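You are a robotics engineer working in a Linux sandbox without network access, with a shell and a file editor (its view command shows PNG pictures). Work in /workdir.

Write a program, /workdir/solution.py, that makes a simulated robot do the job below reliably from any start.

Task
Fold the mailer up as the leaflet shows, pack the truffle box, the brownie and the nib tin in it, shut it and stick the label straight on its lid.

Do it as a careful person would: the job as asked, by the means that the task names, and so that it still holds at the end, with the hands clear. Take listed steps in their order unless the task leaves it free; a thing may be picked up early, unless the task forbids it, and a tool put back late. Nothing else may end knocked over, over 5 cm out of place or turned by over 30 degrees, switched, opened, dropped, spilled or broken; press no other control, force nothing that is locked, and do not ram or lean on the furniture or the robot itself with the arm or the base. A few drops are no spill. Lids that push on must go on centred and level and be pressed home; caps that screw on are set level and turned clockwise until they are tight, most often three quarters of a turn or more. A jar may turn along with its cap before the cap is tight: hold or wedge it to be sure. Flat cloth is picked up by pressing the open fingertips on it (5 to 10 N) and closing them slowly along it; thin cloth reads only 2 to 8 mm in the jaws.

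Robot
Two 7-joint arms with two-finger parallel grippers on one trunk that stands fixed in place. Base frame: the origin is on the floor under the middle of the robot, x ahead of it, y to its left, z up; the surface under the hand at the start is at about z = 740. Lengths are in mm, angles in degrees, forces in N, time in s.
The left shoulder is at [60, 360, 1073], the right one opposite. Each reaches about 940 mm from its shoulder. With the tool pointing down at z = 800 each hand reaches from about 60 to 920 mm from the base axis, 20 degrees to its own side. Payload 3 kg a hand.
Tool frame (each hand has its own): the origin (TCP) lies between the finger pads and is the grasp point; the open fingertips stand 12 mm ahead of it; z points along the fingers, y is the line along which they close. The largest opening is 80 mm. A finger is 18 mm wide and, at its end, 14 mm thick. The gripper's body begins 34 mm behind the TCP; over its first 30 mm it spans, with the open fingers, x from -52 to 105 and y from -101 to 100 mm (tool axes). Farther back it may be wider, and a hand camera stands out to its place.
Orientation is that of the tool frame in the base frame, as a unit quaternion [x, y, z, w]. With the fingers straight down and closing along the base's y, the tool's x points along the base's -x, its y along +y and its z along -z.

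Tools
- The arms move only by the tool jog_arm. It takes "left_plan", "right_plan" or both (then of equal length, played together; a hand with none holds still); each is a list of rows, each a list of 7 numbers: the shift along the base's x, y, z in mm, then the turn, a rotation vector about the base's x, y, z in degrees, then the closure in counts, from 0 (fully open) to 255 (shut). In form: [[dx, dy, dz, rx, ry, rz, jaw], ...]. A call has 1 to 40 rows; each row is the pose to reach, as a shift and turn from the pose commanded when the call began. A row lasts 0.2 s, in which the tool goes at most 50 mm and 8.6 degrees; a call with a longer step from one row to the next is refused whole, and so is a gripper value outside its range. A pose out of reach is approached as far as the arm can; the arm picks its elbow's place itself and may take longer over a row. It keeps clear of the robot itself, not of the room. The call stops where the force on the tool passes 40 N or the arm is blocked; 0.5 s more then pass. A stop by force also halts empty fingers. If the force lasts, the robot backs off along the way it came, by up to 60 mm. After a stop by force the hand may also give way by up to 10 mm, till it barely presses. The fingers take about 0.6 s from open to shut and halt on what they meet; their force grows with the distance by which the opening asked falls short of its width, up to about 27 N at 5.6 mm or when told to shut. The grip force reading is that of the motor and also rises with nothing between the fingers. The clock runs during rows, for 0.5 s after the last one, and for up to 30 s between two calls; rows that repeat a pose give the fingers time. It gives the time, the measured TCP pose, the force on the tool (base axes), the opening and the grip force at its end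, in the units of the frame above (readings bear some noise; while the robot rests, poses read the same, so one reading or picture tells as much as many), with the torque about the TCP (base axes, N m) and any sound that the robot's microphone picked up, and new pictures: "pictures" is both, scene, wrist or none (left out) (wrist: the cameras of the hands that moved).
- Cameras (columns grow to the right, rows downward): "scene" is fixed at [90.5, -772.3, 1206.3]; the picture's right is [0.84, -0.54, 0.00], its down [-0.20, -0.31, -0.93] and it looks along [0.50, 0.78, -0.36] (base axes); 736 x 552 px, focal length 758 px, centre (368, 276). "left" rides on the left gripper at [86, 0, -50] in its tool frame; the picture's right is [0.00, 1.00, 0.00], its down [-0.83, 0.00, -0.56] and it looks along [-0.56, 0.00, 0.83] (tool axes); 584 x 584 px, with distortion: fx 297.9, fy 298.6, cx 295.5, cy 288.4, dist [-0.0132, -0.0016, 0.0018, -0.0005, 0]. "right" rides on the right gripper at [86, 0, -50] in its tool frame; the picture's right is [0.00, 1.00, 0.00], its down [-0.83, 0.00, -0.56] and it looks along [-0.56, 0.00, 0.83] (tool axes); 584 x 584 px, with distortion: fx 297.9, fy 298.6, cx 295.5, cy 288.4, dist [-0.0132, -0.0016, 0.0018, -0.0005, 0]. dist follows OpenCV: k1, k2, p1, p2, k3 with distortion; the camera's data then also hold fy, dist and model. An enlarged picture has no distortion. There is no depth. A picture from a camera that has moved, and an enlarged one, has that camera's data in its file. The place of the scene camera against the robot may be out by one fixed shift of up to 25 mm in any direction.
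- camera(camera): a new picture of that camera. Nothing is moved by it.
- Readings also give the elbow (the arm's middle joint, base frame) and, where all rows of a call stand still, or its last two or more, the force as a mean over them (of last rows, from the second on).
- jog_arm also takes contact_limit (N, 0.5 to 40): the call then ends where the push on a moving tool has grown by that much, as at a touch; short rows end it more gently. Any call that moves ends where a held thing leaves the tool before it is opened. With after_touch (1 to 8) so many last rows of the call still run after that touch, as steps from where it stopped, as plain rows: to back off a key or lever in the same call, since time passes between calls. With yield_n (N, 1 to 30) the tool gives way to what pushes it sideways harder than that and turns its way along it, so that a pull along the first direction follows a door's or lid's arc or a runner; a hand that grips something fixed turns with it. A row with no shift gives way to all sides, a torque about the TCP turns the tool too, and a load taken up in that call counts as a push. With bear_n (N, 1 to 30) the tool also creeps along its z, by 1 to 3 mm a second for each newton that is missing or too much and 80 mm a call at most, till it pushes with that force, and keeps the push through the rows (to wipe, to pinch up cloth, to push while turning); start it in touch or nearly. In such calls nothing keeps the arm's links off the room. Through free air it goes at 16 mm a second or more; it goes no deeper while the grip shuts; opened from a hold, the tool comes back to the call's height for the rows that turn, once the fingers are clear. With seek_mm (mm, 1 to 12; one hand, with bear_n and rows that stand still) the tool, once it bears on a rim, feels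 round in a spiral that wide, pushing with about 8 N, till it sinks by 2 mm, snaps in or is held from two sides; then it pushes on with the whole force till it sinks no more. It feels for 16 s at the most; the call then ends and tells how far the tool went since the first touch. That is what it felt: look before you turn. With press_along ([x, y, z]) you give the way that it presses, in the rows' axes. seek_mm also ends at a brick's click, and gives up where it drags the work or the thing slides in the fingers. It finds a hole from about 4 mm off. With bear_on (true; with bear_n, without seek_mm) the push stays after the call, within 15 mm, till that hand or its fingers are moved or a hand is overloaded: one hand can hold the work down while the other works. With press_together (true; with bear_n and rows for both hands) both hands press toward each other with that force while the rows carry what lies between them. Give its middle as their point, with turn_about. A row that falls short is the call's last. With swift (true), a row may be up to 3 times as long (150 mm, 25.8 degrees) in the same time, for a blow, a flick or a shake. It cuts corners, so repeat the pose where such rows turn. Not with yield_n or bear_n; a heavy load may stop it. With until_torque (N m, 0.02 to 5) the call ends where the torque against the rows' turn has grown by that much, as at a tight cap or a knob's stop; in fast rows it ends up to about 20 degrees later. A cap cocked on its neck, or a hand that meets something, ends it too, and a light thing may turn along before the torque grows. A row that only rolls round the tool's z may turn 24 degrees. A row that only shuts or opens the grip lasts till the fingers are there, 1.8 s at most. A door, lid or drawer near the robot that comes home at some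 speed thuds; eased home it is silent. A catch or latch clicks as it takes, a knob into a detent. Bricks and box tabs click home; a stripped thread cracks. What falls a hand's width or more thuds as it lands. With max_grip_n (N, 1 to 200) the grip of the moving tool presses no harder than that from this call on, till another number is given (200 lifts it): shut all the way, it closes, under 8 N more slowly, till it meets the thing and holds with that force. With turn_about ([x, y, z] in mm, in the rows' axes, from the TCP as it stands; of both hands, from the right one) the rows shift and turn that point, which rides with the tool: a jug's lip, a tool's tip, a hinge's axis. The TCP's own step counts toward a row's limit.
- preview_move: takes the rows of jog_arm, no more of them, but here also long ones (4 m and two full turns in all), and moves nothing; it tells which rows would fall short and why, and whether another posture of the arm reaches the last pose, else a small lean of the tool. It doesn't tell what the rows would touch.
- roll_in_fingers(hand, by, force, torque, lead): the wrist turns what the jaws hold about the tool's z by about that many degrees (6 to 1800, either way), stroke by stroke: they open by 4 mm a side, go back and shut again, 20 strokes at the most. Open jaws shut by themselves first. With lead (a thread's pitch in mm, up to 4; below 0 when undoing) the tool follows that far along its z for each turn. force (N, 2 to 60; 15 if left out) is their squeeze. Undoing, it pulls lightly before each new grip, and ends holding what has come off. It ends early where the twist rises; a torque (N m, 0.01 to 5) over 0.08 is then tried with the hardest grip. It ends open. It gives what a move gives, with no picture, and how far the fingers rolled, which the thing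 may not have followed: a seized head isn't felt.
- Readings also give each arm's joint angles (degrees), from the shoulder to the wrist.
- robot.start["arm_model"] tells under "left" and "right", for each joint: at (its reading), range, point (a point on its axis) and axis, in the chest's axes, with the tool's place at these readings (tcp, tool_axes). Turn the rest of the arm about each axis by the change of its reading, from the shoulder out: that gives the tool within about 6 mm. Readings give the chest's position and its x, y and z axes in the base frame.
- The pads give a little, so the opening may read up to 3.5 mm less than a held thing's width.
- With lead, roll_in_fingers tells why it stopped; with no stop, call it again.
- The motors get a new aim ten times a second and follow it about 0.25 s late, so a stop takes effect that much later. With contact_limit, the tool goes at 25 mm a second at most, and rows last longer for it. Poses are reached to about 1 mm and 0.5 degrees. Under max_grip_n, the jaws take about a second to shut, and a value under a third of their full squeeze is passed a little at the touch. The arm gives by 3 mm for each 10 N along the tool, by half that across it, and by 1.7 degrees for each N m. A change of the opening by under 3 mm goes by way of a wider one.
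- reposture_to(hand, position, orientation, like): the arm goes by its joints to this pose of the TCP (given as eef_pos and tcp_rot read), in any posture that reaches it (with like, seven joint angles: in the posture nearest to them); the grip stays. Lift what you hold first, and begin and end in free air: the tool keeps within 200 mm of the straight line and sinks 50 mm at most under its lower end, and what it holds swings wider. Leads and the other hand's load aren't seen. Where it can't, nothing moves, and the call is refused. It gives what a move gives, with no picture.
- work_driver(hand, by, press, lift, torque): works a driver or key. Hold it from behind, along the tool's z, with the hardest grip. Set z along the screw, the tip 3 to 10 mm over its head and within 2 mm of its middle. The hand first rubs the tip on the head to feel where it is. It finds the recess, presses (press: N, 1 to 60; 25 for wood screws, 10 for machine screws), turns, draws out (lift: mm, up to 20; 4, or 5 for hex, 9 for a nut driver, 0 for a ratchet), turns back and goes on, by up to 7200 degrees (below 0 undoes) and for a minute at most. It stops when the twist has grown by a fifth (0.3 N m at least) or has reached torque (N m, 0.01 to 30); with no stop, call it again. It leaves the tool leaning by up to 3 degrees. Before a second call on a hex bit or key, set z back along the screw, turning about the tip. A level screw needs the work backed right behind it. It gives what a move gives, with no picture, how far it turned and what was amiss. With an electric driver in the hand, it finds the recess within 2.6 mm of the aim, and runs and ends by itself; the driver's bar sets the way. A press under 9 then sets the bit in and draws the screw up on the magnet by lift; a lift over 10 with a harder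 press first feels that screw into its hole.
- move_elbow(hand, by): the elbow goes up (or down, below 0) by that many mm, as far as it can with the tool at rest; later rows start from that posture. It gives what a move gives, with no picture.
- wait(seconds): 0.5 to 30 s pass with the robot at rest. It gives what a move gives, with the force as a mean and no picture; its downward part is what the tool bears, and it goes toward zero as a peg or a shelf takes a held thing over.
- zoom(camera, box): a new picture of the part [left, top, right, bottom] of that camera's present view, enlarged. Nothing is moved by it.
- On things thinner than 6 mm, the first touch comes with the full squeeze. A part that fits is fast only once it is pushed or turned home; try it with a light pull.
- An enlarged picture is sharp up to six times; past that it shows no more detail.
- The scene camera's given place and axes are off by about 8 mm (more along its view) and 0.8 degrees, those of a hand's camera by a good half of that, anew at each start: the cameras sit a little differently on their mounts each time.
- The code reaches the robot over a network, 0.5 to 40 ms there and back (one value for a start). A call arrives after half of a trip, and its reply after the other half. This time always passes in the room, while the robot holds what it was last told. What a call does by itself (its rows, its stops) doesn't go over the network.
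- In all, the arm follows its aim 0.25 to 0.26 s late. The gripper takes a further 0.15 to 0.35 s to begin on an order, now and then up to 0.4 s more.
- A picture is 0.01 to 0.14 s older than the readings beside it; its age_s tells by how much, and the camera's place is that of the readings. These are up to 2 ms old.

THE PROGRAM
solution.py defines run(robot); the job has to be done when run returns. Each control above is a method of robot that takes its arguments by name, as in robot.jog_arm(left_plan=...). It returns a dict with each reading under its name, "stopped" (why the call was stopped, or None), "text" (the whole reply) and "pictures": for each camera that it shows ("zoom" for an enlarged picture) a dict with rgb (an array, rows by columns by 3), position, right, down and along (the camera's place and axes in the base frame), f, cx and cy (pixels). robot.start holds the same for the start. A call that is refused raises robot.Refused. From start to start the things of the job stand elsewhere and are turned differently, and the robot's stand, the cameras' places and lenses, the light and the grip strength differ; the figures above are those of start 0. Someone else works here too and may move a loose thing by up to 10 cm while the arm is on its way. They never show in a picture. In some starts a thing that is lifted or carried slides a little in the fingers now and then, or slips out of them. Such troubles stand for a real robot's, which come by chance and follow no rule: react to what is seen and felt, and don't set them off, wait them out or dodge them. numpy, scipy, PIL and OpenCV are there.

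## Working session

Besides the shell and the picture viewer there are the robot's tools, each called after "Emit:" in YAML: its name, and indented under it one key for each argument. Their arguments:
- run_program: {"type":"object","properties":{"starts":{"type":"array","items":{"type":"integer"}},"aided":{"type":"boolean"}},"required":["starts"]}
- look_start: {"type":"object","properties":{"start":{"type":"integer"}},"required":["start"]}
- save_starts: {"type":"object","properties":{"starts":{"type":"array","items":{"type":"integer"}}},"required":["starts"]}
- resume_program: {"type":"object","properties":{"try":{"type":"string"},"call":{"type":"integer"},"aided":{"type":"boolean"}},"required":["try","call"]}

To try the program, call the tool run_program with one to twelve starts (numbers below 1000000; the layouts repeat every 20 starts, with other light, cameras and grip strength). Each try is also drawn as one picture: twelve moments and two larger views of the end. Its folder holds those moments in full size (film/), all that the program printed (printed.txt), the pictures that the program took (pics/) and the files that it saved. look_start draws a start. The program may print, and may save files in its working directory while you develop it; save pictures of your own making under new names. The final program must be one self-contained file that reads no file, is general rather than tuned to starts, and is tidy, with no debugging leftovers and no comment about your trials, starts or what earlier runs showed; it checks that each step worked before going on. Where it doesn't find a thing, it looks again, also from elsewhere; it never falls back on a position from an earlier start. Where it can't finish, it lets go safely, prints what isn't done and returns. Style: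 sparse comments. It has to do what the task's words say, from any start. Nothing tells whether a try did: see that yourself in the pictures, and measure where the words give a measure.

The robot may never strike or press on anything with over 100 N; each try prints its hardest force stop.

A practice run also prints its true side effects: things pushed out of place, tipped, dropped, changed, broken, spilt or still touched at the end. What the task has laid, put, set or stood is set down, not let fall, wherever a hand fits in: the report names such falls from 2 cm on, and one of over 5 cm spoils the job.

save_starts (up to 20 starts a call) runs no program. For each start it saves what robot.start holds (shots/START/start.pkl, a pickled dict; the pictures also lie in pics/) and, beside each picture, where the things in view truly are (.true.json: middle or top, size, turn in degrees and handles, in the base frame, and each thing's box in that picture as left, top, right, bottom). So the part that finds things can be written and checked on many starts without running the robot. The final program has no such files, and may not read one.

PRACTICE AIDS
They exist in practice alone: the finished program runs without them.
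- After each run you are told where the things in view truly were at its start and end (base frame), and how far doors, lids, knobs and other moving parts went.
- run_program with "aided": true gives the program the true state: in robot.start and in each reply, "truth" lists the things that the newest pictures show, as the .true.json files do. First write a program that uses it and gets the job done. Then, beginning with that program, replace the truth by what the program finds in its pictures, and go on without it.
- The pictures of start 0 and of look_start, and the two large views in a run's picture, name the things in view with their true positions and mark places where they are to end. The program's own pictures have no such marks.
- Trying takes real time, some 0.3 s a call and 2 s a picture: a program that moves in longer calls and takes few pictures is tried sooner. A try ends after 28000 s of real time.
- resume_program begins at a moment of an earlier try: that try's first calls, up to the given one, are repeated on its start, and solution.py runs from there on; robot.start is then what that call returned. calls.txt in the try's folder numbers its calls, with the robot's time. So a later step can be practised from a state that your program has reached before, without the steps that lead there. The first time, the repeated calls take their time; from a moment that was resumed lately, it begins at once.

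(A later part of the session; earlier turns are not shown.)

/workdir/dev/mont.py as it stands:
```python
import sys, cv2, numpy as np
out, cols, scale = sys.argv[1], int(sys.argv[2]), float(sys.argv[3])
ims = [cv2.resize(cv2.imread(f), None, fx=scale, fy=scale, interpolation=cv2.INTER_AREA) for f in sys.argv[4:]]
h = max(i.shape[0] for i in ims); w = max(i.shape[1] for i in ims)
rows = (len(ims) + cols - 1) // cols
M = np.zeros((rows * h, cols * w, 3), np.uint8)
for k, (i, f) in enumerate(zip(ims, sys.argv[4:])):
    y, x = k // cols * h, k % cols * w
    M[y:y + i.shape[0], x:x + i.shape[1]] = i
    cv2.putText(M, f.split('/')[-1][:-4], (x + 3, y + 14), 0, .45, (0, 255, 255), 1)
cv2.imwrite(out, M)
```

```bash
cd /workdir; cat src/b_vision.py; cat src/z_debug.py; cat S L; cat dev/ed2.py
```

```text
# ---------------------------------------------------------------- seeing

HAND_BODY = [block((-31, 31), (-100, 100), (-100, -34)), block((-52, -29), (-20, 20), (-110, -43)),
             block((-45, 45), (-45, 45), (-260, -100)), block((30, 110), (-18, 18), (-100, -44))]


def finger_blocks(width):
    out = []
    for s in (1, -1):
        pad = s * width / 2, s * (width / 2 + 15)
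        out.append(block((-10, 10), pad, (-14, TIP + 1), 2))
        out.append(np.vstack([block((-11, 11), pad, (-14, -6), 2),
                              block((-13, 13), (s * (6 + width / 4), s * (42 + width / 3)), (-40, -34), 2)]))
    return out


class View:
    """A hand camera's picture without distortion, and which of its pixels the robot hides."""

    def __init__(self, picture, hand, readings, mount):
        self.K = np.array([[picture['f'], 0, picture['cx']], [0, picture['fy'], picture['cy']], [0, 0, 1]])
        self.rgb = cv2.undistort(np.float32(picture['rgb']), self.K, vec(*picture['dist']))
        self.given = vec(*picture['position']), np.c_[picture['right'], picture['down'], picture['along']]
        self.hand, self.mount, self.tones = hand, mount, {}
        self.free = np.zeros(self.rgb.shape[:2], np.uint8)
        self.free[6:525, 6:-6] = 1
        for h in SIDE:
            p, R = vec(*readings[h + '_eef_pos']), Rotation.from_quat(readings[h + '_tcp_rot']).as_matrix()
            blocks = finger_blocks(readings[h + '_grip_width']) + (HAND_BODY if h != hand else [])
            self.hide([b @ R.T + p for b in blocks])
            if h != hand:
                forearm = np.linspace(p - 207 * R[:, 2], readings[h + '_elbow'], 8)
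                self.hide([np.vstack([q + block(*[(-55, 55)] * 3, 2) for q in forearm])])

    def pose(self):
        p, R = self.given
        return p + R @ self.mount[:3], R @ rotmat(self.mount[3:])

    def to_camera(self, points):
        p, R = self.pose()
        return (points - p) @ R

    def pixels(self, q):
        return q @ self.K[:2].T / np.maximum(q[..., 2:], 1)

    def draw(self, solids, shrink=1):
        mask = np.zeros([n // shrink for n in self.free.shape], np.uint8)
        p, R = self.pose()
        for solid in solids:
            q = (solid - p) @ R
            q = q[q[:, 2] > 8]
            if len(q) > 2:
                px = np.clip((self.pixels(q) + .5) / shrink - .5, -4000, 4000)
                cv2.fillConvexPoly(mask, cv2.convexHull(np.int32(px * 8)), 1, shift=3)
        return mask

    def hide(self, solids):
        self.free = self.free * (1 - cv2.dilate(self.draw(solids), np.ones((11, 11))))

    def without(self, *things):
        view = copy.copy(self)
        view.hide([solid for thing in things for solid in thing.solids()])
        return view

    def tone(self, colour):
        if colour not in self.tones:
            self.tones[colour] = np.float32(colour(*cv2.GaussianBlur(self.rgb, (0, 0), .7).transpose(2, 0, 1)))
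        return self.tones[colour]


def sample(image, px):
    px = np.float32(px)
    return cv2.remap(np.float32(image), px[..., 0], px[..., 1], cv2.INTER_LINEAR)


# Each tone is about 1 on its thing and about 0 around it.
def brown(r, g, b):
    return np.clip((r - b) / (r + b + 20) / .27, -.3, 1.2)


def pink(r, g, b):
    return np.clip((r + b - 2 * g) / (r + b + 2 * g + 40) / .13, -.2, 1.2)


def yellow(r, g, b):
    return np.clip(((g - b) / (g + b + 20) - .2) / .33, -.2, 1.2)


def green(r, g, b):
    return np.clip(((g - r) / (g + r + 20) + .1) / .32, -.4, 1.4)


def white(r, g, b):
    grey = np.minimum(np.minimum(r, g), b)
    return np.clip((grey - .6 * np.median(grey)) / (250 - .6 * np.median(grey)) * 1.2, -.2, 1.2)


def paper(r, g, b):
    grey = np.minimum(np.minimum(r, g), b)
    table = np.median(grey[grey > 60])
    return np.clip(np.maximum(.2 + (grey - table) / max(min(255, 1.55 * table) - table, 20), brown(r, g, b) - .25), -.2, 1.2)


def dark(r, g, b):
    grey = np.maximum(np.maximum(r, g), b)
    return np.clip(2.2 - 2.2 * grey / np.median(grey), -.2, 1.2)


def pale(r, g, b):
    return 1 - brown(r, g, b)


class Slab:
    """A convex piece of a thing, with points along the rims of its two faces."""

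    def __init__(self, outline, low, high, joint=None, spacing=5):
        self.outline = np.float32(outline)
        self.joint, self.high = joint, high
        corners = np.c_[self.outline, np.zeros(len(outline))]
        rims = []
        for a, b in zip(corners, np.roll(corners, -1, 0)):
            length = np.linalg.norm(b - a)
            n = max(1, round(length / spacing))
            along = (b - a) / length
            side = np.cross(along, UP)
            side *= np.sign(side @ (a - corners.mean(0)))
            for k in range(n):
                p = a + (b - a) * (k + .5) / n
                rims += [(p + low * UP, along, side, -UP), (p + high * UP, along, side, UP)]
        self.rims = np.array(rims)
        self.solid = np.vstack([corners + low * UP, corners + high * UP, self.rims[::3, 0]])


class Thing:
    """Slabs on hinges. The state is x, y, yaw, z and the hinges' angles; slack is how far each may be off."""

    def __init__(self, name, colour, slabs, hinges=None):
        self.name, self.colour, self.slabs, self.hinges = name, colour, slabs, hinges or {}
        self.index = {k: i for i, k in enumerate(['x', 'y', 'yaw', 'z', *self.hinges])}
        self.state = np.zeros(len(self.index))
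        self.slack = np.zeros(len(self.index))
        self.doubt = np.zeros(len(self.index))

    def __getitem__(self, key):
        return self.state[self.index[key]]

    def expect(self, key, value, slack):
        self.state[self.index[key]], self.slack[self.index[key]] = value, slack

    @property
    def frame(self):
        return Frame(*self.state[:3])

    def placements(self, state):
        F = Frame(*state[:3])
        out = {None: (F.R, F.origin + state[3] * UP)}
        for (name, (parent, pivot, axis)), angle in zip(self.hinges.items(), state[4:]):
            R, p = out[parent]
            Q = rotmat(axis * angle)
            out[name] = R @ Q, p + R @ (pivot - Q @ pivot)
        return out

    def solids(self, state=None):
        placed = self.placements(self.state if state is None else state)
        return [s.solid @ placed[s.joint][0].T + placed[s.joint][1] for s in self.slabs]

    def rims(self):
        """Rim points with their directions, and how each moves with the state."""
        placed = self.placements(self.state)
        rims, motions = [], []
        for slab in self.slabs:
            R, p = placed[slab.joint]
            rim = slab.rims @ R.T
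            rim[:, 0] += p
            motion = np.zeros((len(rim), len(self.state), 3))
            motion[:, [0, 1, 3]] = np.eye(3)
            motion[:, 2] = np.radians(np.cross(UP, rim[:, 0] - placed[None][1]))
            joint = slab.joint
            while joint:
                parent, pivot, axis = self.hinges[joint]
                R, p = placed[parent]
                motion[:, self.index[joint]] = np.radians(np.cross(R @ axis, rim[:, 0] - p - R @ pivot))
                joint = parent
            rims.append(rim)
            motions.append(motion)
        return np.vstack(rims), np.vstack(motions)

    def edges(self, view, reach):
        """Pixel gaps from the model's silhouette to the picture's, with their derivatives."""
        rims, motions = self.rims()
        R = view.pose()[1]
        q = view.to_camera(rims[:, 0])
        along, side, face = (rims[:, i] @ R for i in (1, 2, 3))
        normal = np.cross(q, along)
        a, b = (normal * side).sum(1), (normal * face).sum(1)
        normal *= (np.sign(a + b) / np.maximum(np.hypot(normal[:, 0], normal[:, 1]), 1e-6))[:, None]
        px, out = view.pixels(q), normal[:, :2]
        probe = px[:, None] + out[:, None] * vec(-4, 0, 2.5, 5)[:, None]
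        keep = (a * b > 0) & (q[:, 2] > 25) & (sample(view.free, probe).min(1) > .9)
        keep &= sample(view.draw(self.solids()), probe[:, 2:]).max(1) < .3
        if not keep.any():
            return np.zeros(0), np.zeros(0), np.zeros((0, len(self.state) + 6)), np.zeros(0)
        q, px, out, normal = q[keep], px[keep], out[keep], normal[keep]
        offsets = steps(reach + 2, .5)
        line = px[:, None] + out[:, None] * offsets[:, None]
        profile = sample(view.tone(self.colour), line)
        n = len(offsets) - 3
        drop = sum(profile[:, 3 - k:n - k] - profile[:, 3 + k:n + k] for k in (1, 2, 3)) / 3
        drop *= sample(view.free, line[:, 3:-3]) > .9
        offsets = offsets[3:-3]
        best = 1 + np.argmax((drop * (1 - .5 * (offsets / (reach + 1)) ** 2))[:, 1:-1], 1)
        before, peak, after = (drop[np.arange(len(best)), best + k] for k in (-1, 0, 1))
        gap = offsets[best] + np.clip(.25 * (after - before) / np.maximum(2 * peak - before - after, 1e-4), -.5, .5)
        gain = normal * view.K[0, 0] / q[:, 2:]
        slope = np.c_[np.einsum('nk,njk->nj', gain @ R.T, motions[keep]), -gain, np.radians(np.cross(gain, q))]
        noise = np.hypot(1.2, view.K[0, 0] / q[:, 2] * 1.2)
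        return gap, np.clip(peak / .15 - .6, 0, 1), slope, noise

    def fit(self, views, reaches=(12, 8, 5, 3, 3, 2), mounts=None):
        """Pulls the silhouette onto the pictures; gives the share of it that was found and its size."""
        n = len(self.state)
        spread = np.r_[self.slack, np.tile(vec(4, 4, 7, .4, .4, .4) if mounts else np.full(6, 1e-4), 2)]
        moved = np.zeros(n + 12)
        for reach in reaches:
            H = np.diag(1 / np.maximum(spread, 1e-4) ** 2)
            g, found, total = -H @ moved, 0, 0
            for view in views:
                gap, sure, slope, noise = self.edges(view, reach)
                cols = np.r_[:n, n + 6 * (view.hand == 'right') + np.arange(6)]
                weight = sure / (1 + (gap / (noise * reach / 4)) ** 2) ** 2 / noise ** 2
                H[np.ix_(cols, cols)] += slope.T @ (slope * weight[:, None])
                g[cols] += slope.T @ (gap * weight)
                found += ((sure > .3) & (np.abs(gap) < .9 * noise)).sum()
                total += len(gap)
            step = np.linalg.solve(H, g)
            moved += step
            self.state += step[:n]
            for i, hand in enumerate(mounts or ()):
                mounts[hand] += step[n + 6 * i:n + 6 * i + 6]
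        self.doubt = np.sqrt(np.diag(np.linalg.inv(H))[:n])
        return found / max(total, 1), total

    def scorer(self, views, shrink=4):
        """A function that tells how much more of the thing's colour than of others a state covers."""
        maps = [cv2.resize(np.clip(3 * v.tone(self.colour) - 1.8, -1, 1) * v.free, None,
                           fx=1 / shrink, fy=1 / shrink, interpolation=cv2.INTER_AREA) for v in views]

        def score(state):
            solids = self.solids(state)
            return sum((m * v.draw(solids, shrink)).sum() for v, m in zip(views, maps))
        return score

    def scan(self, score, **spans):
        """Tries every mix of the given changes of the state and keeps the best."""
        changes = np.zeros((np.prod([len(s) for s in spans.values()]), len(self.state)))
        for key, grid in zip(spans, np.meshgrid(*spans.values())):
            changes[:, self.index[key]] = grid.ravel()
        self.state = max(self.state + changes[np.argsort(np.abs(changes).sum(1))], key=score).copy()

    def search(self, views, period=360, cell=3.):
        """Finds the thing anywhere on the table by its top face; gives how well that matched, up to 2."""
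        height = max(s.high for s in self.slabs)
        x, y = np.meshgrid(np.arange(140, 1050, cell), np.arange(-680, 680, cell), indexing='ij')
        ground = np.stack([x, y, np.full_like(x, TABLE + height + self['z'])], -1)
        total, count = np.zeros_like(x), np.full_like(x, .3)
        for view in views:
            q = view.to_camera(ground)
            px = view.pixels(q)
            seen = (sample(view.free, px) > .9) & (q[..., 2] > 20)
            total += seen * np.clip(4 * sample(view.tone(self.colour), px) - 2, -1, 1)
            count += seen
        mosaic = np.float32(total / count)
        radius = max(np.linalg.norm(s.outline, axis=1).max() for s in self.slabs)
        half, best = int(radius / cell) + 7, -9
        for yaw in np.arange(0, period, min(15, 900 / radius)):
            shape = np.zeros((2 * half + 1,) * 2, np.float32)
            for slab in self.slabs:
                cv2.fillConvexPoly(shape, np.int32((slab.outline @ rz(yaw)[1::-1, :2].T / cell + half) * 8), 1, shift=3)
            ring = cv2.dilate(shape, cv2.getStructuringElement(cv2.MORPH_ELLIPSE, (13, 13))) - shape
            match = cv2.filter2D(mosaic, -1, shape / shape.sum() - ring / ring.sum(), borderType=cv2.BORDER_CONSTANT)
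            at = np.unravel_index(match.argmax(), match.shape)
            if match[at] > best:
                best, self.state[:3] = match[at], (x[at], y[at], wrap(yaw, period))
        return best


def make_mailer():
    hinges, slabs = {}, [Slab(rectangle(-56.5, 56.5, -98, 98), 0, 3)]

    def panel(name, parent, pivot, outward, outline):
        hinges[name] = parent, vec(*pivot, 1.5), np.cross(vec(*outward, 0), UP)
        slabs.append(Slab(outline, 0, 3, name))

    corner = [(259 + 22 * sin(a), 59.5 + 22 * cos(a)) for a in (0, 22.5, 45, 67.5, 90)]
    panel('front', None, (-56.5, 0), (-1, 0), rectangle(-116.5, -56.5, -94.7, 94.7))
    panel('back', None, (56.5, 0), (1, 0), rectangle(56.5, 117.5, -94.7, 94.7))
    panel('lid', 'back', (117.5, 0), (1, 0), rectangle(117.5, 227, -87, 87))
    panel('tuck', 'lid', (227, 0), (1, 0), [(227, 81.5), *corner, *[(u, -v) for u, v in corner[::-1]], (227, -81.5)])
    ear = [(2.8, 94.7), (58.3, 94.7), (56.5, 122), (42.5, 146), (2.8, 146)]
    wing = [(3, 0), (5, 10), (10, 20), (20, 32), (33, 43), (48, 51), (84, 51), (103, 0)]
    for side, s in SIDE.items():
        for wall, e in (('front', -1), ('back', 1)):
            panel(f'{side} {wall} ear', wall, (0, 94.7 * s), (0, s), [(e * (56.5 + h), v * s) for h, v in ear])
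        panel(f'{side} wing', 'lid', (0, 87 * s), (0, s), [(117.5 + a, (87 + d) * s) for a, d in wing])
        panel(f'{side} outer', None, (0, 98 * s), (0, s), rectangle(-57, 57, 98 * s, 159.3 * s))
        panel(f'{side} top', f'{side} outer', (0, 159.3 * s), (0, s), rectangle(-55, 55, 159.3 * s, 166 * s))
        panel(f'{side} inner', f'{side} top', (0, 166 * s), (0, s), [(-53, 166 * s), (53, 166 * s), (50, 226 * s), (-50, 226 * s)])
    thing = Thing('mailer', brown, slabs, hinges)
    thing.slack[:3] = 20, 20, 10
    return thing


def make_block(name, colour, length, width, height, z=0):
    outline = rectangle(-length / 2, length / 2, -width / 2, width / 2)
    if length == width:
        outline = [(width / 2 * cos(a), width / 2 * sin(a)) for a in range(0, 360, 15)]
    hinge = {'tilt': (None, vec(0, 0, height / 2), vec(0, 1, 0))}
    thing = Thing(name, colour, [Slab(outline, 0, height, 'tilt')], hinge)
    thing.expect('z', z, 0)
    thing.slack[:3] = 10, 10, 10 * (length != width)
    return thing


def make_leaflet():
    hinge = {'lean': (None, vec(0, 0, 0), vec(0, -1, 0))}
    thing = Thing('leaflet', paper, [Slab(rectangle(0, 315, -210, 210), 0, 1, 'lean', 12)], hinge)
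    thing.expect('lean', 57.5, 2)
    thing.slack[:3] = 20, 20, 10
    return thing


def steps(reach, step):
    n = int(reach / step + .5)
    return step * np.arange(-n, n + 1)


def table_edge(views, nearest):
    """The x of the table's front edge, which lies about where the blank comes nearest to the robot."""
    x, y = np.meshgrid(np.arange(nearest - 100, nearest + 40), steps(450, 10), indexing='ij')
    total, count = 0, 20
    for view in views:
        q = view.to_camera(np.stack([x, y, np.full_like(x, TABLE)], -1))
        px = view.pixels(q)
        seen = (sample(view.free, px) > .9) & (q[..., 2] > 20)
        seen, shade = seen[4:] & seen[:-4], np.log(sample(view.rgb, px) + 20)
        total = total + (np.minimum(np.abs(shade[4:] - shade[:-4]).sum(2), .4) * seen).sum(1)
        count = count + seen.sum(1)
    strong = x[2:-2, 0][total / count > np.median((total / count)[-25:]) + .11]
    return strong.max() - 2 if len(strong) else nearest


import sys, pickle, builtins, time
np.set_printoptions(precision=1, suppress=True, linewidth=220)
_log = open('log.txt', 'w'); _said = {}; _truth = {}; _n = [0]
def print(*a): builtins.print(*a, file=_log, flush=True)
NAMES = {'front': 'front wall', 'back': 'back wall', 'lid': 'lid', 'tuck': 'tuck flap', **{f'{s} {a}': f'{s} {c}' for s in SIDE for a, c in (('front ear', 'front ear'), ('back ear', 'back ear'), ('wing', 'lid wing'), ('outer', 'outer wall'), ('top', 'wall top'), ('inner', 'inner wall'))}}
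def _short(k): return ''.join(w[0] for w in k.split()[:-1]) + k.split()[-1][:3].title()
def _where():
    f = sys._getframe(2)
    while f.f_code.co_name in ('call', '_call', 'play', 'both', 'go', 'bear', 'press', 'shift', 'skim', 'feel', 'hold_down', 'let_go', 'view', '<listcomp>', '_look', 'look', 'look_again', 'seen', '_fit', '_view'): f = f.f_back
    return f'{f.f_code.co_name}+{f.f_lineno - f.f_code.co_firstlineno}'
def _take(r):
    for t in r.get('truth') or (): _truth[t['name']] = t
_call0 = Arms.call
def _call(b, name, **k):
    r = _call0(b, name, **k); _n[0] += 1; _take(r)
    if name == 'camera': return r
    if name == 'move_elbow': print('   elbow', k['hand'], np.round(b.readings[k['hand'] + '_joint angles']), np.round(b.readings[k['hand'] + '_elbow']))
    t = f"[{_n[0]}] {_where()}" + ('' if name == 'jog_arm' else ' ' + name)
    for h in SIDE:
        f = b.force(h)
        if h + '_plan' not in k and h in b.pressing: t += f" ({h[0]}{f.round().astype(int)})"
        if h + '_plan' in k: t += f" {h[0]}" + (f"F={f.round().astype(int)}" if np.linalg.norm(f) > 2.5 else '') + (f" w={b.width(h):.1f}" if k[h + '_plan'][-1][6] > 160 and b.width(h) > .5 and abs(b.width(h) - 80 * (1 - k[h + '_plan'][-1][6] / 255)) > .6 else '')
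    for key, n in NAMES.items():
        a = _truth.get('mailer ' + n, {}).get('now')
        if a is not None and abs(a - _said.get(key, 0)) > 2.9: t += f' {_short(key)}={a:.0f}'; _said[key] = a
    for n in ('mailer', 'small beech board', 'label feeder', 'mailer leaflet', 'brownie', 'truffle box', 'nib tin', 'label'):
        m = _truth.get(n)
        if m:
            p = vec(*m['centre'], wrap(m['yaw'] + 90), m['tilt'])
            if n in _said and np.abs(p - _said[n]).max() > 2.5: t += f" {n.split()[-1][:5]}{p.astype(int)}"; _said[n] = p
            _said.setdefault(n, p)
    t += ''.join(' ~' + l for l in r['text'].split('\n') if 'heard' in l)
    if r.get('stopped'): t += ' !!STOP ' + r['stopped'][:110] + ''.join(f" {b.pose(h)[0].round()} {np.round(b.readings[h + '_joint angles'])}" for h in SIDE if h + '_plan' in k)
    print(re.sub(r'\[ +', '[', re.sub(' +', ' ', t))); return r
Arms.call = _call
_arrive0 = Arms.arrive
def _arrive(b, h, p, R, borne):
    q, Q = b.pose(h)
    if not borne and (np.linalg.norm(q - p) > 9 or np.linalg.norm(rotvec(Q @ R.T)) > 4) and np.linalg.norm(b.force(h)) < 12: print('  !!SHORT', h, p.round(), (q - p).round(), rotvec(Q @ R.T).round(), np.round(b.readings[h + '_joint angles']))
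    _arrive0(b, h, p, R, borne)
Arms.arrive = _arrive
_view0 = Arms.view; _views = []
def _view(b, h):
    v = _view0(b, h); _views.append(v); v.n = _n[0]; return v
Arms.view = _view
_fit0 = Thing.fit
def _fit(t, views, *a):
    before = t.state.copy(), t.slack.copy(); r = _fit0(t, views, *a)
    m = _truth.get({'board': 'small beech board', 'leaflet': 'x'}.get(t.name, t.name)); s = f'   fit {t.name} {_where()} {r[0]:.2f}/{r[1]} {t.state[:3].round()}'
    if m:
        e = t.state[:3] - vec(*m['centre'][:2], m['yaw'] + 90); e[2] = wrap(e[2], 360 if t.name == 'mailer' else 180) * (t.name != 'nib tin'); s += f' err{e}' + ' !!ERR' * int(np.abs(e).max() > 3.2)
        if t.slack[3]: s += f" z{t['z'] + TABLE - m['foot_top_z'][0]:.1f} tilt{t['tilt']:.0f}/{m['tilt']}"
    for key, n in NAMES.items() if t.name == 'mailer' else ():
        a = _truth.get('mailer ' + n, {}).get('now')
        if a is not None and (abs(a - t[key]) > 4 or t.slack[t.index[key]] >= 10): s += f' {_short(key)}={t[key]:.0f}/{a:.0f}'
    print(re.sub(r'\[ +', '[', re.sub(' +', ' ', s)))
    for v in views[-2:] if len(views) < 3 else ():
        im = np.uint8(np.clip(v.rgb[..., ::-1], 0, 255)).copy(); im[v.free == 0] //= 2; k = v.draw(t.solids()); im[cv2.dilate(k, np.ones((3, 3))) > k] = 0, 255, 0
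        cv2.imwrite(f'o{v.n:03d}_{v.hand[0]}_{t.name[:3]}.jpg', im)
    pickle.dump(dict(name=t.name, before=before, after=t.state, truth=_truth, views=[{**{k: x for k, x in v.__dict__.items() if k != 'tones'}, 'rgb': cv2.imencode('.png', np.uint8(np.clip(v.rgb, 0, 255)))[1], 'free': cv2.imencode('.png', v.free)[1]} for v in views]), open(f'f{_n[0]:03d}_{t.name[:3]}.pkl', 'wb')) if len(views) < 3 or t.name == 'mailer' else 0
    return r
Thing.fit = _fit
_best0 = Job.best_place
def _best(b, tools, fav, shun=()):
    F = _best0(b, tools, fav, shun); pose = vec(*F.origin[:2], F.yaw)[None]; g = b.room(not shun); r = [stretch(h, F(*p), F.R @ R[:, 2]) for h, p, R in tools]
    print('   place', pose[0].round().astype(int), 'edge', round(b.edge), 'card', int(g(b.footprint(), pose)[0]), 'hand', min((int(g(HAND_POINTS @ R.T + vec(*p), pose)[0]), i) for i, (h, p, R) in enumerate(tools)), 'reach', int(min(r)), int(max(r)), *(['shun', min(int(np.linalg.norm(F(u, v, 0)[:2] - s) - l) for u, v, s, l in shun)] if shun else [])); return F
Job.best_place = _best
def run(robot):
    b = Job(robot); _take(robot.start); todo = []
    def logged(what, stage):
        def go():
            print(f"=== {what} call {_n[0]} t={b.readings['clock']:.0f}")
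            pickle.dump({k: v for k, v in b.__dict__.items() if k not in ('robot', 'readings', 'box', 'leaflet', 'board', 'label', 'feeder', 'goods')} | {'things': [(t.state, t.slack) for t in (b.box, b.leaflet, b.board, b.label, b.feeder, *b.goods)], 'clock': b.readings['clock'], 'what': what, 'n': _n[0]}, open(f's{_n[0]:03d}.pkl', 'wb'))
            return stage()
        return what, go
    todo = [logged(*s) for s in stages(b)][:OPT.get('stop', 99)]
    for d in RESUME:
        if abs(d['clock'] - robot.start['clock']) < 40 and np.linalg.norm(d['aim']['left'][0] - robot.start['left_eef_pos']) < 15:
            for t, (s, k) in zip((b.box, b.leaflet, b.board, b.label, b.feeder, *b.goods), d.pop('things')): t.state, t.slack = s, k
            todo = todo[[w for w, _ in todo].index(d['what']):]; _n[0] = d['n']; b.__dict__.update(d); break
    try: work(b, todo)
    finally:
        M = _truth.get('mailer')
        if M:
            F = Frame(*M['centre'][:2], M['yaw'] + 90)
            print('END', f"t={b.readings['clock']:.0f}", *(f"{n[:3]}{F.local(vec(*_truth[n]['centre'])).round().astype(int)}{wrap(_truth[n]['yaw'] - M['yaw'], 180):.0f}" for n in ('brownie', 'truffle box', 'nib tin', 'label') if n in _truth), *(f"{_short(k)}={_truth['mailer ' + NAMES[k]]['now']:.0f}" for k in ('lid', 'tuck', 'left inner', 'right inner') if 'mailer ' + NAMES[k] in _truth))
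#!/bin/bash
# S run-number : summary of troubles
for d in runs/$1_start*; do echo "## $d"; grep -E 'Trouble|Could not|END|!!STOP|!!SHORT|askew|cut short|Error' $d/log.txt | sed -E 's/^\[//; s/ +/ /g; s/stopped in row/row/; s/the force on the tool passed its limit at 40 N \(the readings are from after the.*/F40/; s/Trouble while trying to/TROUBLE/; s/; the commanded pose.*//' | cut -c1-${2:-170} | head -${3:-14}; done
#!/bin/bash
# L run pattern-from pattern-to : condensed log
sed -n "/$2/,/$3/p" runs/$1/log.txt | grep -vE '^\[[0-9]+\] [a-z_]+\+[0-9]+( \([lr]\[[^]]*\]\))? [lr]( [lr])?( \([lr]\[[^]]*\]\))?$' | sed -E 's/fit mailer//; s/^\[//; s/ +/ /g; s/stopped in row/row/; s/the force on the tool passed its limit at 40 N \(the readings are from after the/F40/; s/Trouble while trying to/TROUBLE/' | cut -c1-${4:-150}
import re
def sub(f, a, b, n=1):
    f = '/workdir/src/' + f; s = open(f).read(); assert s.count(a) >= 1 and (n == 0 or s.count(a) == n), (f, a, s.count(a)); open(f, 'w').write(s.replace(a, b))
def fun(f, name, new):
    """replace a whole def"""
    f = '/workdir/src/' + f; s = open(f).read(); m = re.search(r'^( *)def ' + name + r'\(.*\n(?:(?:\1 .*)?\n)*', s, re.M); assert m, name
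    tail = re.search(r'\n*$', m[0])[0]
    open(f, 'w').write(s[:m.start()] + (new.strip('\n') + tail if new else '') + s[m.end():])
```

```bash
cd /workdir; nproc; ./L 052_start164 '=== square' 'END' 260 | head -90
```

```text
2
=== square up the mailer call 12 t=17
 place [475 -12 5] edge 331 card 31 hand (28, 3) reach 362 642
 slide+28 0.82/452 [585. -105. 124.] err[-0.2 0.8 -0.3]
17] slide+31 lF=[-1 0 7] rF=[-3 -1 7]
18] slide+37 lF=[-2 4 8] rF=[2 -2 7] maile[550 -143 741 80 0]
 slide+43 0.51/461 [546. -143. 79.] err[-2.8 0.5 -0.7]
 slide+28 0.84/472 [548. -142. 80.] err[-0.5 1.2 0. ]
25] slide+30 l r !!STOP row 6 (right hand): F40 [550. 34. 804.] [17. 32. 15. 119. 22. 29. 30.] [564. -233. 801.] [2. 28. 10. 123. 9. 43. -13.]
TROUBLE square up the mailer: row 6 (right hand): F40 stop); the commanded pose is now the measured one
 !!SHORT left [ 342. -105. 1030.] [181. 135. 1.] [ 85. -39. -151.] [ 16. 1. 18. 127. 16. 42. 8.]
Could not look at the mailer: the left hand fell short
=== square up the mailer call 30 t=57
 place [475 -12 5] edge 331 card 31 hand (28, 3) reach 362 642
 !!SHORT right [ 567. -233. 917.] [102. 42. 119.] [ -7. 26. -13.] [ 4. 47. 10. 53. 11. 116. 14.]
TROUBLE square up the mailer: the right hand fell short
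 !!SHORT left [ 342. -105. 1030.] [212. 160. -0.] [ 61. -16. -137.] [ 15. 7. 13. 118. 20. 53. 30.]
Could not look at the mailer: the left hand fell short
=== square up the mailer call 35 t=66
 place [475 -12 5] edge 331 card 31 hand (28, 3) reach 362 642
 !!SHORT right [ 567. -233. 917.] [11. 3. -2.] [-1. 2. -1.] [ 2. 18. 9. 117. 10. 61. -11.]
 slide+28 0.86/451 [549. -142. 80.] err[-0.4 1.2 0. ]
39] slide+30 l r w=14.0 !!STOP row 5 (right hand): F40 [551. 34. 806.] [18. 32. 14. 119. 23. 29. 29.] [568. -234. 807.] [2. 28. 9. 122. 11. 45. -15.]
TROUBLE square up the mailer: row 5 (right hand): F40 stop); the commanded pose is now the measured one
 !!SHORT left [ 342. -106. 1030.] [188. 140. 1.] [ 80. -34. -148.] [ 17. 2. 15. 125. 17. 44. 12.]
Could not look at the mailer: the left hand fell short
=== square up the mailer call 44 t=81
 place [475 -12 5] edge 331 card 31 hand (28, 3) reach 362 642
 !!SHORT right [ 567. -233. 917.] [100. 41. 119.] [ -7. 25. -12.] [ 5. 46. 9. 55. 12. 115. 13.]
TROUBLE square up the mailer: the right hand fell short
 !!SHORT left [ 342. -106. 1030.] [178. 135. -0.] [ 61. -16. -137.] [ 18. 4. 14. 122. 21. 51. 33.]
Could not look at the mailer: the left hand fell short
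Not done: square up the mailer, fold the front wall, fold the back wall, fold the left side, fold the right side, pack the brownie, pack the truffle box, pack the nib tin, shut the mailer, stick the label on, press the label down.
END t=91 bro[443 66 21]-29 tru[398 -5 30]-32 nib[487 136 23]58 lab[-227 -108 75]-78 Lid=0 Tuc=0 lInn=0 rInn=-0
```

```bash
cd /workdir; ./L 052_start172 '=== fold the left' 'END' 260 | head -70; echo; echo; ./L 052_start149 '=== fold the left' '=== fold the right' 260 | head -80
```

```text
=== fold the left side call 107 t=167
 place [ 448 -108 0] edge 280 card 16 hand (24, 9) reach 265 492
 take_hold+7 0.95/346 [399. -2. 3.] err[-1. 1. -0.2]
111] take_hold+10 r w=2.7 Fro=90 Bac=84 maile[400 -4 742 3 0]
 take_hold+14 0.91/149 [399. -3. 3.] err[-0.6 0.8 -0. ]
114] carry+6 l r w=2.7 maile[448 -110 742 0 0]
115] take_hold+16 rF=[1 0 3] w=2.7
116] take_hold+16 rF=[-2 0 12] w=2.7
 take_hold+17 0.87/151 [447. -109. 0.] err[-0.9 1.2 0.4]
120] squeeze_flap+7 lF=[1 3 0] (r[0 -1 12]) lfEar=154
121] squeeze_flap+8 lF=[1 -2 3] w=4.4 (r[-3 -1 13]) lfEar=172
122] squeeze_flap+10 l (r[-2 1 12]) lfEar=140
123] squeeze_flap+11 l (r[-2 -1 13]) lfEar=92
125] squeeze_flap+7 l (r[0 -3 12]) Bac=89 lbEar=140
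126] squeeze_flap+8 lF=[2 4 0] w=4.4 (r[-2 -4 13]) Bac=83 lbEar=172 lWin=8
127] squeeze_flap+10 l (r[-1 -3 12]) Bac=88 lbEar=140 lWin=2
128] squeeze_flap+11 l (r[-2 -3 13]) lbEar=95
 raise_flap+15 0.89/119 [447. -111. 0.] err[-1.1 -0.9 0.4] lbEar=90/95
133] raise_flap+17 r w=2.6 Fro=83 maile[446 -115 765 0 10]
135] raise_flap+20 l r w=2.6 Fro=88 Bac=84 lOut=12 lTop=7 lInn=6 maile[448 -113 744 0 1]
136] raise_flap+21 rF=[0 0 6] w=2.6
137] raise_flap+21 rF=[-1 0 14] w=2.6
138] raise_flap+23 l (r[-1 1 13]) lOut=76 maile[447 -114 741 0 0]
139] raise_flap+24 l (r[0 0 11]) lTop=1 lInn=1
 raise_flap+27 0.93/148 [446. -114. 1.] err[-0.6 -0.4 0.7] lbEar=90/95 lOut=35/76
141] roll_wall+7 l (r[-2 1 12]) lOut=34
142] roll_wall+8 l (r[-2 -3 14]) lOut=81 lTop=11 lInn=10
143] roll_wall+9 lF=[-1 0 2] (r[-1 -3 12]) lOut=90 lTop=74 lInn=14
144] roll_wall+10 l (r[-2 -3 12]) lbEar=92 lTop=91 lInn=51
145] seat_tabs+7 lF=[-2 3 6] w=9.1 (r[0 1 12]) lTop=71 lInn=109
146] seat_tabs+9 lF=[-1 3 9] w=9.7 (r[0 0 11]) lTop=80 lInn=100 ~heard: click, click
147] seat_tabs+11 lF=[-6 5 24] w=10.4 (r[1 0 10]) lTop=88 lInn=92
148] seat_tabs+15 l (r[-1 -1 12]) lbEar=90
149] seat_tabs+17 lF=[-6 3 23] (r[0 -1 11])
 !!SHORT left [414. 105. 890.] [ 25. -126. -23.] [ 0. -0. -0.] [ 52. 17. -7. 130. 3. 33. 44.]
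TROUBLE fold the left side: the left hand fell short
 !!SHORT left [438. -21. 977.] [ 0. 0. -110.] [-0. -0. 0.] [ 52. 17. -7. 130. 3. 33. 44.]
Could not back the left hand out: the left hand fell short
 clear_hands+13 0.67/525 [448. -116. 0.] err[-0.5 -2. 0.5] lOut=35/90 lTop=1/89 lInn=1/90
=== fold the left side call 157 t=261
 place [ 448 -108 0] edge 280 card 16 hand (24, 9) reach 265 492
 take_hold+7 0.67/356 [447. -114. 0.] err[-0.7 0. 0.4] lOut=35/90 lTop=1/89 lInn=1/90
161] take_hold+10 r w=3.0
 take_hold+14 0.54/170 [447. -114. 1.] err[-1.2 0.4 0.6] lOut=35/90 lTop=1/89 lInn=1/90
164] carry+6 l r w=3.0 maile[448 -108 742 0 0]
165] take_hold+16 r w=3.0
166] take_hold+16 rF=[-3 0 14] w=3.0
 take_hold+17 0.53/171 [448. -107. 0.] err[-1. 0.7 0.2] lOut=35/90 lTop=1/89 lInn=1/90
172] seat_tabs+7 lF=[1 -3 1] w=9.2 (r[-1 -1 13])
173] seat_tabs+9 lF=[-2 -1 8] w=9.6 (r[0 -1 13])
174] seat_tabs+11 lF=[-4 5 23] w=9.6 (r[-1 -1 11])
175] seat_tabs+11 lF=[-4 6 26] w=10.1 (r[0 -2 12])
176] seat_tabs+11 lF=[-3 3 22] w=10.1 (r[-1 -2 12])
178] seat_tabs+17 lF=[-5 4 24] (r[0 -2 11])
179] seat_tabs+21 l w=9.5 (r[0 2 12])
180] seat_tabs+9 lF=[-1 0 8] w=9.4 (r[1 2 11])
181] seat_tabs+11 lF=[-6 4 24] w=9.4 (r[2 2 10])
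182] seat_tabs+11 lF=[-7 4 23] w=10.0 (r[1 2 11])
183] seat_tabs+11 lF=[-6 2 22] w=9.8 (r[0 2 10])
185] seat_tabs+17 lF=[-7 5 23] (r[0 0 10])
186] seat_tabs+21 lF=[0 -4 0] w=8.9 (r[-1 1 12])
187] seat_tabs+9 lF=[-1 -1 10] w=9.5 (r[0 2 10])
188] seat_tabs+11 lF=[-5 4 25] w=9.7 (r[0 2 10])
189] seat_tabs+11 lF=[-4 4 23] w=9.7 (r[1 1 10])
190] seat_tabs+11 lF=[-5 3 25] w=9.7 (r[0 1 10])
191] seat_tabs+15 l w=14.4 (r[0 1 12])
192] seat_tabs+17 lF=[-6 4 22] w=14.4 (r[0 2 10])
193] seat_tabs+21 lF=[1 -4 -1] w=9.2 (r[-1 1 10])
TROUBLE fold the left side: the tabs do not click into their slots
 clear_hands+13 0.72/534 [450. -109. 0.] err[0.6 -1.9 0.1] lOut=35/90 lTop=1/88 lInn=1/91


=== fold the left side call 131 t=201
 place [ 473 -132 -15] edge 281 card 12 hand (20, 2) reach 254 597
 take_hold+7 0.87/413 [397. -46. 7.] err[-0.1 2.3 0.3]
135] take_hold+10 r w=2.8 Fro=90 Bac=84 maile[400 -50 742 7 0]
 take_hold+14 0.40/214 [399. -47. 6.] err[-1.4 2.6 -0.6] Bac=90/83
 take_hold+14 0.31/205 [411. -48. 11.] err[11.3 2.2 3.8] !!ERR Bac=87/83
TROUBLE fold the left side: the mailer is not seen as expected
139] clear_hands+10 l Bac=81
140] clear_hands+8 r Fro=80
141] clear_hands+10 r Fro=75 maile[409 -51 741 11 0]
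 clear_hands+13 0.48/620 [406. -51. 10.] err[-3.2 -0.2 -0.6] !!ERR Bac=90/80
=== fold the left side call 144 t=233
 place [ 473 -132 -15] edge 281 card 12 hand (20, 2) reach 254 597
 take_hold+7 0.59/383 [408. -49. 11.] err[-0.9 2. -0.3] Bac=90/80
148] take_hold+10 rF=[-2 0 12] w=2.5 Fro=90
 take_hold+14 0.35/209 [408. -51. 10.] err[-0.8 2. -0.5] Bac=90/80
 take_hold+14 0.11/210 [435. -49. 19.] err[25.6 4.1 8.3] !!ERR Bac=90/80
TROUBLE fold the left side: the mailer is not seen as expected
153] clear_hands+8 r Fro=80 maile[412 -53 742 11 0]
154] clear_hands+10 r Fro=75 maile[415 -54 741 13 0]
 clear_hands+13 0.53/541 [412. -53. 13.] err[-3. 0.6 0.1] Fro=79/75 Bac=88/80
=== fold the left side call 157 t=268
 place [ 473 -132 -15] edge 281 card 12 hand (20, 2) reach 254 597
 take_hold+7 0.60/377 [414. -51. 13.] err[-0.6 2.6 0. ] Bac=88/80
161] take_hold+10 r w=2.7 Fro=90
 take_hold+14 0.45/217 [412. -54. 13.] err[-1.8 2.2 -0.4] Bac=87/80
 take_hold+14 0.64/175 [416. -53. 14.] err[1.6 3.4 0.6] !!ERR
164] carry+6 l r w=2.7 maile[471 -136 742 -15 1]
165] take_hold+16 rF=[-2 0 4] w=2.7
166] take_hold+16 rF=[-1 -1 12] w=2.7
 take_hold+17 0.90/164 [471. -134. -15.] err[-0.2 1.7 0.1]
170] squeeze_flap+7 lF=[2 0 -1] (r[-6 -4 20]) lfEar=143
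171] squeeze_flap+8 lF=[3 0 1] w=3.7 (r[-3 0 10]) lfEar=172
172] squeeze_flap+10 l (r[-2 0 10]) lfEar=136
173] squeeze_flap+11 l (r[-2 -1 11]) lfEar=91
175] squeeze_flap+7 l (r[-2 -2 14]) Bac=87 lbEar=141
176] squeeze_flap+8 lF=[3 3 0] w=3.7 (r[-2 -2 12]) Bac=82 lbEar=172 lWin=7
177] squeeze_flap+10 l (r[-1 -2 10]) Bac=87 lbEar=137 lWin=2
178] squeeze_flap+11 l (r[-2 -2 12]) lbEar=96
 raise_flap+15 0.91/117 [470. -136. -15.] err[-0.4 0.9 0.4] lbEar=90/96
183] raise_flap+17 r w=2.7 Fro=81 maile[467 -143 766 -15 11]
185] raise_flap+20 l r w=2.7 Fro=87 Bac=84 lOut=11 lTop=7 lInn=7 maile[469 -140 744 -15 2]
186] raise_flap+21 r w=2.7
187] raise_flap+21 rF=[-2 -2 17] w=2.7 maile[470 -141 741 -15 0]
188] raise_flap+23 l (r[-1 0 14]) lOut=74
189] raise_flap+24 l (r[1 -2 14]) lTop=1 lInn=1
 raise_flap+27 0.92/148 [470. -140. -15.] err[-0.9 1.3 0.4] lbEar=90/96 lOut=34/74
191] roll_wall+7 l (r[1 -1 12]) lOut=33
192] roll_wall+8 l (r[-1 -2 11]) lOut=81 lTop=11 lInn=10
193] roll_wall+9 lF=[-1 0 2] (r[2 0 2]) lOut=90 lTop=72 lInn=16
194] roll_wall+10 l (r[-4 -2 19]) lbEar=89 lTop=90 lInn=51
195] seat_tabs+7 lF=[0 -2 3] w=9.1 (r[-3 1 16]) lTop=77 lInn=103
196] seat_tabs+9 lF=[-1 -2 6] w=9.7 (r[0 3 12]) lTop=82 lInn=99 ~heard: click, click
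197] seat_tabs+11 lF=[-5 4 24] w=9.7 (r[0 1 12]) lTop=89 lInn=92
199] seat_tabs+17 lF=[-6 5 21] (r[-3 0 19])
=== fold the right side call 202 t=356
```

```bash
cd /workdir; ls runs/052_start172 | grep -v -E '^(o|f)[0-9]'; sed -n '148,158p' runs/052_start172/calls.txt | cut -c1-400; sed -n '/^\[149\]/,/^\[157\]/p' runs/052_start172/log.txt | cut -c1-250; grep -n "short" runs/052_start172/printed.txt | head; ls runs/052_start172/film
```

```text
calls.txt
film
film.png
log.txt
pics
printed.txt
s000.pkl
s012.pkl
s021.pkl
s046.pkl
s107.pkl
s157.pkl
s201.pkl
s245.pkl
solution.py
148 243.3 s jog_arm
149 245.0 s jog_arm
150 246.7 s jog_arm
151 248.4 s jog_arm
152 249.2 s jog_arm
153 251.5 s jog_arm
154 253.6 s jog_arm
155 261.4 s jog_arm
156 261.4 s camera
157 261.5 s camera
158 272.5 s jog_arm
[149] seat_tabs+17 lF=[-6 3 23] (r[0 -1 11])
[150] seat_tabs+22 l (r[0 -1 12])
  !!SHORT left [414. 105. 890.] [  25. -126.  -23.] [ 0. -0. -0.] [ 52.  17.  -7. 130.   3.  33.  44.]
Trouble while trying to fold the left side: the left hand fell short
[151] clear_hands+8 l (r[-1 0 11])
[152] clear_hands+10 l (r[0 1 11])
  !!SHORT left [438. -21. 977.] [   0.    0. -110.] [-0. -0.  0.] [ 52.  17.  -7. 130.   3.  33.  44.]
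Could not back the left hand out: the left hand fell short
[153] clear_hands+8 r
[154] clear_hands+10 r
[155] park+2 l r
 fit mailer clear_hands+13 0.67/525 [448. -116. 0.] err[-0.5 -2. 0.5] lOut=35/90 lTop=1/89 lInn=1/90
=== fold the left side call 157 t=261
   place [ 448 -108    0] edge 280 card 16 hand (24, 9) reach 265 492
[158] take_hold+5 l r
 fit mailer take_hold+7 0.67/356 [447. -114. 0.] err[-0.7 0. 0.4] lOut=35/90 lTop=1/89 lInn=1/90
[161] take_hold+10 r w=3.0
[162] take_hold+13 l
 fit mailer take_hold+14 0.54/170 [447. -114. 1.] err[-1.2 0.4 0.6] lOut=35/90 lTop=1/89 lInn=1/90
[164] carry+6 l r w=3.0 maile[448 -108 742 0 0]
[165] take_hold+16 r w=3.0
[166] take_hold+16 rF=[-3 0 14] w=3.0
 fit mailer take_hold+17 0.53/171 [448. -107. 0.] err[-1. 0.7 0.2] lOut=35/90 lTop=1/89 lInn=1/90
[168] roll_wall+7 l (r[-2 2 13])
[169] roll_wall+8 l (r[-2 0 15])
[170] roll_wall+9 l (r[-1 0 12])
[171] roll_wall+10 l (r[-2 -1 12])
[172] seat_tabs+7 lF=[1 -3 1] w=9.2 (r[-1 -1 13])
[173] seat_tabs+9 lF=[-2 -1 8] w=9.6 (r[0 -1 13])
[174] seat_tabs+11 lF=[-4 5 23] w=9.6 (r[-1 -1 11])
[175] seat_tabs+11 lF=[-4 6 26] w=10.1 (r[0 -2 12])
[176] seat_tabs+11 lF=[-3 3 22] w=10.1 (r[-1 -2 12])
[177] seat_tabs+15 l (r[0 -1 12])
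[178] seat_tabs+17 lF=[-5 4 24] (r[0 -2 11])
[179] seat_tabs+21 l w=9.5 (r[0 2 12])
[180] seat_tabs+9 lF=[-1 0 8] w=9.4 (r[1 2 11])
[181] seat_tabs+11 lF=[-6 4 24] w=9.4 (r[2 2 10])
[182] seat_tabs+11 lF=[-7 4 23] w=10.0 (r[1 2 11])
[183] seat_tabs+11 lF=[-6 2 22] w=9.8 (r[0 2 10])
[184] seat_tabs+15 l (r[-1 2 12])
[185] seat_tabs+17 lF=[-7 5 23] (r[0 0 10])
[186] seat_tabs+21 lF=[0 -4 0] w=8.9 (r[-1 1 12])
[187] seat_tabs+9 lF=[-1 -1 10] w=9.5 (r[0 2 10])
[188] seat_tabs+11 lF=[-5 4 25] w=9.7 (r[0 2 10])
[189] seat_tabs+11 lF=[-4 4 23] w=9.7 (r[1 1 10])
[190] seat_tabs+11 lF=[-5 3 25] w=9.7 (r[0 1 10])
[191] seat_tabs+15 l w=14.4 (r[0 1 12])
[192] seat_tabs+17 lF=[-6 4 22] w=14.4 (r[0 2 10])
[193] seat_tabs+21 lF=[1 -4 -1] w=9.2 (r[-1 1 10])
[194] seat_tabs+22 l (r[1 4 10])
Trouble while trying to fold the left side: the tabs do not click into their slots
[195] clear_hands+8 l (r[1 3 10])
[196] clear_hands+10 l (r[-1 2 11])
[197] clear_hands+8 r
[198] clear_hands+10 r
[199] park+2 l r
 fit mailer clear_hands+13 0.72/534 [450. -109. 0.] err[0.6 -1.9 0.1] lOut=35/90 lTop=1/88 lInn=1/91
=== fold the left side call 201 t=353
   place [ 448 -108    0] edge 280 card 16 hand (24, 9) reach 265 492
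[202] take_hold+5 l r
 fit mailer take_hold+7 0.63/360 [449. -107. 0.] err[0.2 -0.3 0. ] lOut=35/90 lTop=1/88 lInn=1/91
[205] take_hold+10 r w=2.7
[206] take_hold+13 l
 fit mailer take_hold+14 0.54/168 [448. -107. 0.] err[-0.7 -0.1 0.4] lOut=35/90 lTop=1/88 lInn=1/91
[208] carry+6 l r w=2.7
[209] take_hold+16 rF=[-2 1 3] w=2.7
[210] take_hold+16 rF=[-2 0 12] w=2.7
 fit mailer take_hold+17 0.54/168 [447. -108. 0.] err[0.1 -0.1 0.4] lOut=35/90 lTop=1/88 lInn=1/91
[212] roll_wall+7 l (r[-2 0 12])
[213] roll_wall+8 l (r[-2 0 13])
[214] roll_wall+9 l (r[-2 0 14])
[215] roll_wall+10 l (r[-2 -1 13])
[216] seat_tabs+7 l w=9.4 (r[-2 -4 13])
[217] seat_tabs+9 lF=[-1 2 8] w=9.3 (r[0 -2 11])
[218] seat_tabs+11 lF=[-4 8 24] w=9.9 (r[0 -4 11])
[219] seat_tabs+11 lF=[-3 5 24] w=9.9 (r[-1 -3 11])
[220] seat_tabs+11 lF=[-4 5 23] w=10.0 (r[0 -4 13])
[221] seat_tabs+15 l (r[-1 -3 12])
[222] seat_tabs+17 lF=[-8 6 25] (r[0 -4 12])
[223] seat_tabs+21 lF=[0 -3 0] w=9.7 (r[0 1 11])
[224] seat_tabs+9 lF=[-1 0 7] w=9.5 (r[0 -1 13])
[225] seat_tabs+11 lF=[-6 3 23] w=9.7 (r[0 0 10])
[226] seat_tabs+11 lF=[-6 2 25] w=9.7 (r[1 0 12])
[227] seat_tabs+11 lF=[-4 3 25] w=9.7 (r[1 1 11])
[228] seat_tabs+15 lF=[0 -2 3] (r[0 1 11])
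[229] seat_tabs+17 lF=[-5 2 23] (r[1 1 10])
[230] seat_tabs+21 lF=[-2 -3 1] w=9.0 (r[0 0 9])
[231] seat_tabs+9 lF=[-3 -1 10] w=9.5 (r[1 0 9])
[232] seat_tabs+11 lF=[-6 3 25] w=9.5 (r[1 1 9])
[233] seat_tabs+11 lF=[-6 3 26] w=9.4 (r[2 1 9])
[234] seat_tabs+11 lF=[-4 2 22] w=9.4 (r[1 1 10])
[235] seat_tabs+15 l (r[0 -1 12])
[236] seat_tabs+17 lF=[-6 6 24] (r[0 0 11])
[237] seat_tabs+21 l w=9.2 (r[-1 1 9])
[238] seat_tabs+22 l (r[0 2 10])
Trouble while trying to fold the left side: the tabs do not click into their slots
[239] clear_hands+8 l (r[0 3 10])
[240] clear_hands+10 l (r[0 2 10])
[241] clear_hands+8 r
[242] clear_hands+10 r
[243] park+2 l r
 fit mailer clear_hands+13 0.69/541 [449. -110. -0.] err[0.3 -2. -0.2] lOut=35/90 lTop=1/89 lInn=1/91
=== fold the left side call 245 t=443
   place [ 448 -108    0] edge 280 card 16 hand (24, 9) reach 265 492
[246] take_hold+5 l r
 fit mailer take_hold+7 0.63/359 [449. -108. -0.] err[-0.4 -0.4 -0.2] lOut=35/90 lTop=1/89 lInn=1/91
[249] take_hold+10 r w=2.6
[250] take_hold+13 l
 fit mailer take_hold+14 0.53/170 [448. -108. -0.] err[-0.3 0. -0.1] lOut=35/90 lTop=1/89 lInn=1/91
[252] carry+6 l r w=2.6
[253] take_hold+16 rF=[0 1 6] w=2.6
[254] take_hold+16 rF=[-3 -1 13] w=2.6
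 fit mailer take_hold+17 0.52/170 [448. -107. -0.] err[-0.4 0.7 -0. ] lOut=35/90 lTop=1/89 lInn=1/91
[256] roll_wall+7 l (r[-3 0 12])
[257] roll_wall+8 l (r[-2 0 11])
   elbow left [ 74.  17. -31. 136.  17.  30.  28.] [ 147.  220. 1354.]
[258] roll_wall+8 move_elbow (r[-1 1 12])
[259] roll_wall+9 l (r[-1 -1 11])
[260] roll_wall+10 l (r[-2 -1 12])
[261] seat_tabs+7 lF=[1 -2 3] w=9.2 (r[-2 -3 12])
[262] seat_tabs+9 lF=[0 -2 8] w=9.4 (r[-1 -2 12])
[263] seat_tabs+11 lF=[-4 4 23] w=9.7 (r[0 -1 10])
[264] seat_tabs+11 lF=[-6 4 24] w=9.8 (r[-1 -3 10])
[265] seat_tabs+11 lF=[-6 3 25] w=9.8 (r[0 -2 11])
[266] seat_tabs+15 l (r[-2 -1 11])
[267] seat_tabs+17 lF=[-7 6 24] (r[1 0 10])
[268] seat_tabs+21 lF=[-1 -2 0] w=9.4 (r[0 0 12])
[269] seat_tabs+9 lF=[-1 0 8] w=9.6 (r[-1 0 12])
[270] seat_tabs+11 lF=[-6 5 24] w=9.6 (r[0 -2 10])
[271] seat_tabs+11 lF=[-4 3 22] w=9.8 (r[-1 -1 11])
[272] seat_tabs+11 lF=[-4 4 22] w=9.8 (r[0 0 10])
[273] seat_tabs+15 l (r[0 0 12])
[274] seat_tabs+17 lF=[-6 7 23] (r[1 -1 11])
[275] seat_tabs+21 lF=[-1 -2 0] w=9.5 (r[-1 1 11])
[276] seat_tabs+9 lF=[0 -1 8] w=9.4 (r[-1 1 12])
[277] seat_tabs+11 lF=[-6 5 27] w=9.4 (r[1 2 9])
[278] seat_tabs+11 lF=[-5 3 23] w=9.7 (r[1 1 10])
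[279] seat_tabs+11 lF=[-4 2 24] w=9.7 (r[0 1 10])
[280] seat_tabs+15 l (r[0 1 11])
[281] seat_tabs+17 lF=[-6 3 25] (r[2 2 8])
[282] seat_tabs+21 lF=[-1 -3 1] w=8.9 (r[0 0 10])
[283] seat_tabs+22 l (r[0 -1 8])
Trouble while trying to fold the left side: the tabs do not click into their slots
[284] clear_hands+8 l (r[0 1 8])
[285] clear_hands+10 l (r[0 1 8])
[286] clear_hands+8 r
[287] clear_hands+10 r
[288] park+2 l r
 fit mailer clear_hands+13 0.64/532 [449. -109. -0.] err[0.5 -2.2 -0.2] lOut=35/90 lTop=1/88 lInn=1/91
Not done: fold the left side, fold the right side, pack the brownie, pack the truffle box, pack the nib tin, shut the mailer, stick the label on, press the label down.
END t=534 bro[ 71 478  21]-8 tru[ 87 561  30]-11 nib[ 56 397  23]79 lab[ 104 -185   75]-28 Lid=0 Tuc=0 lInn=91 rInn=1
00_0s.png
01_35s.png
02_57s.png
03_82s.png
04_104s.png
05_130s.png
06_178s.png
07_223s.png
08_289s.png
09_363s.png
10_453s.png
11_534s.png
```

```bash
cd /workdir; python3 dev/mont.py /tmp/m.png 3 0.8 runs/052_start149/o133*.jpg runs/052_start149/o134*.jpg runs/052_start149/o137*.jpg 2>&1 | tail -1; ls runs/052_start149/o1[3-6]*
```

```text
runs/052_start149/o130_l_mai.jpg
runs/052_start149/o131_r_mai.jpg
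runs/052_start149/o133_l_mai.jpg
runs/052_start149/o134_r_mai.jpg
runs/052_start149/o137_l_mai.jpg
runs/052_start149/o143_l_mai.jpg
runs/052_start149/o144_r_mai.jpg
runs/052_start149/o146_l_mai.jpg
runs/052_start149/o147_r_mai.jpg
runs/052_start149/o150_l_mai.jpg
runs/052_start149/o156_l_mai.jpg
runs/052_start149/o157_r_mai.jpg
runs/052_start149/o159_l_mai.jpg
runs/052_start149/o160_r_mai.jpg
runs/052_start149/o163_l_mai.jpg
runs/052_start149/o167_l_mai.jpg
```

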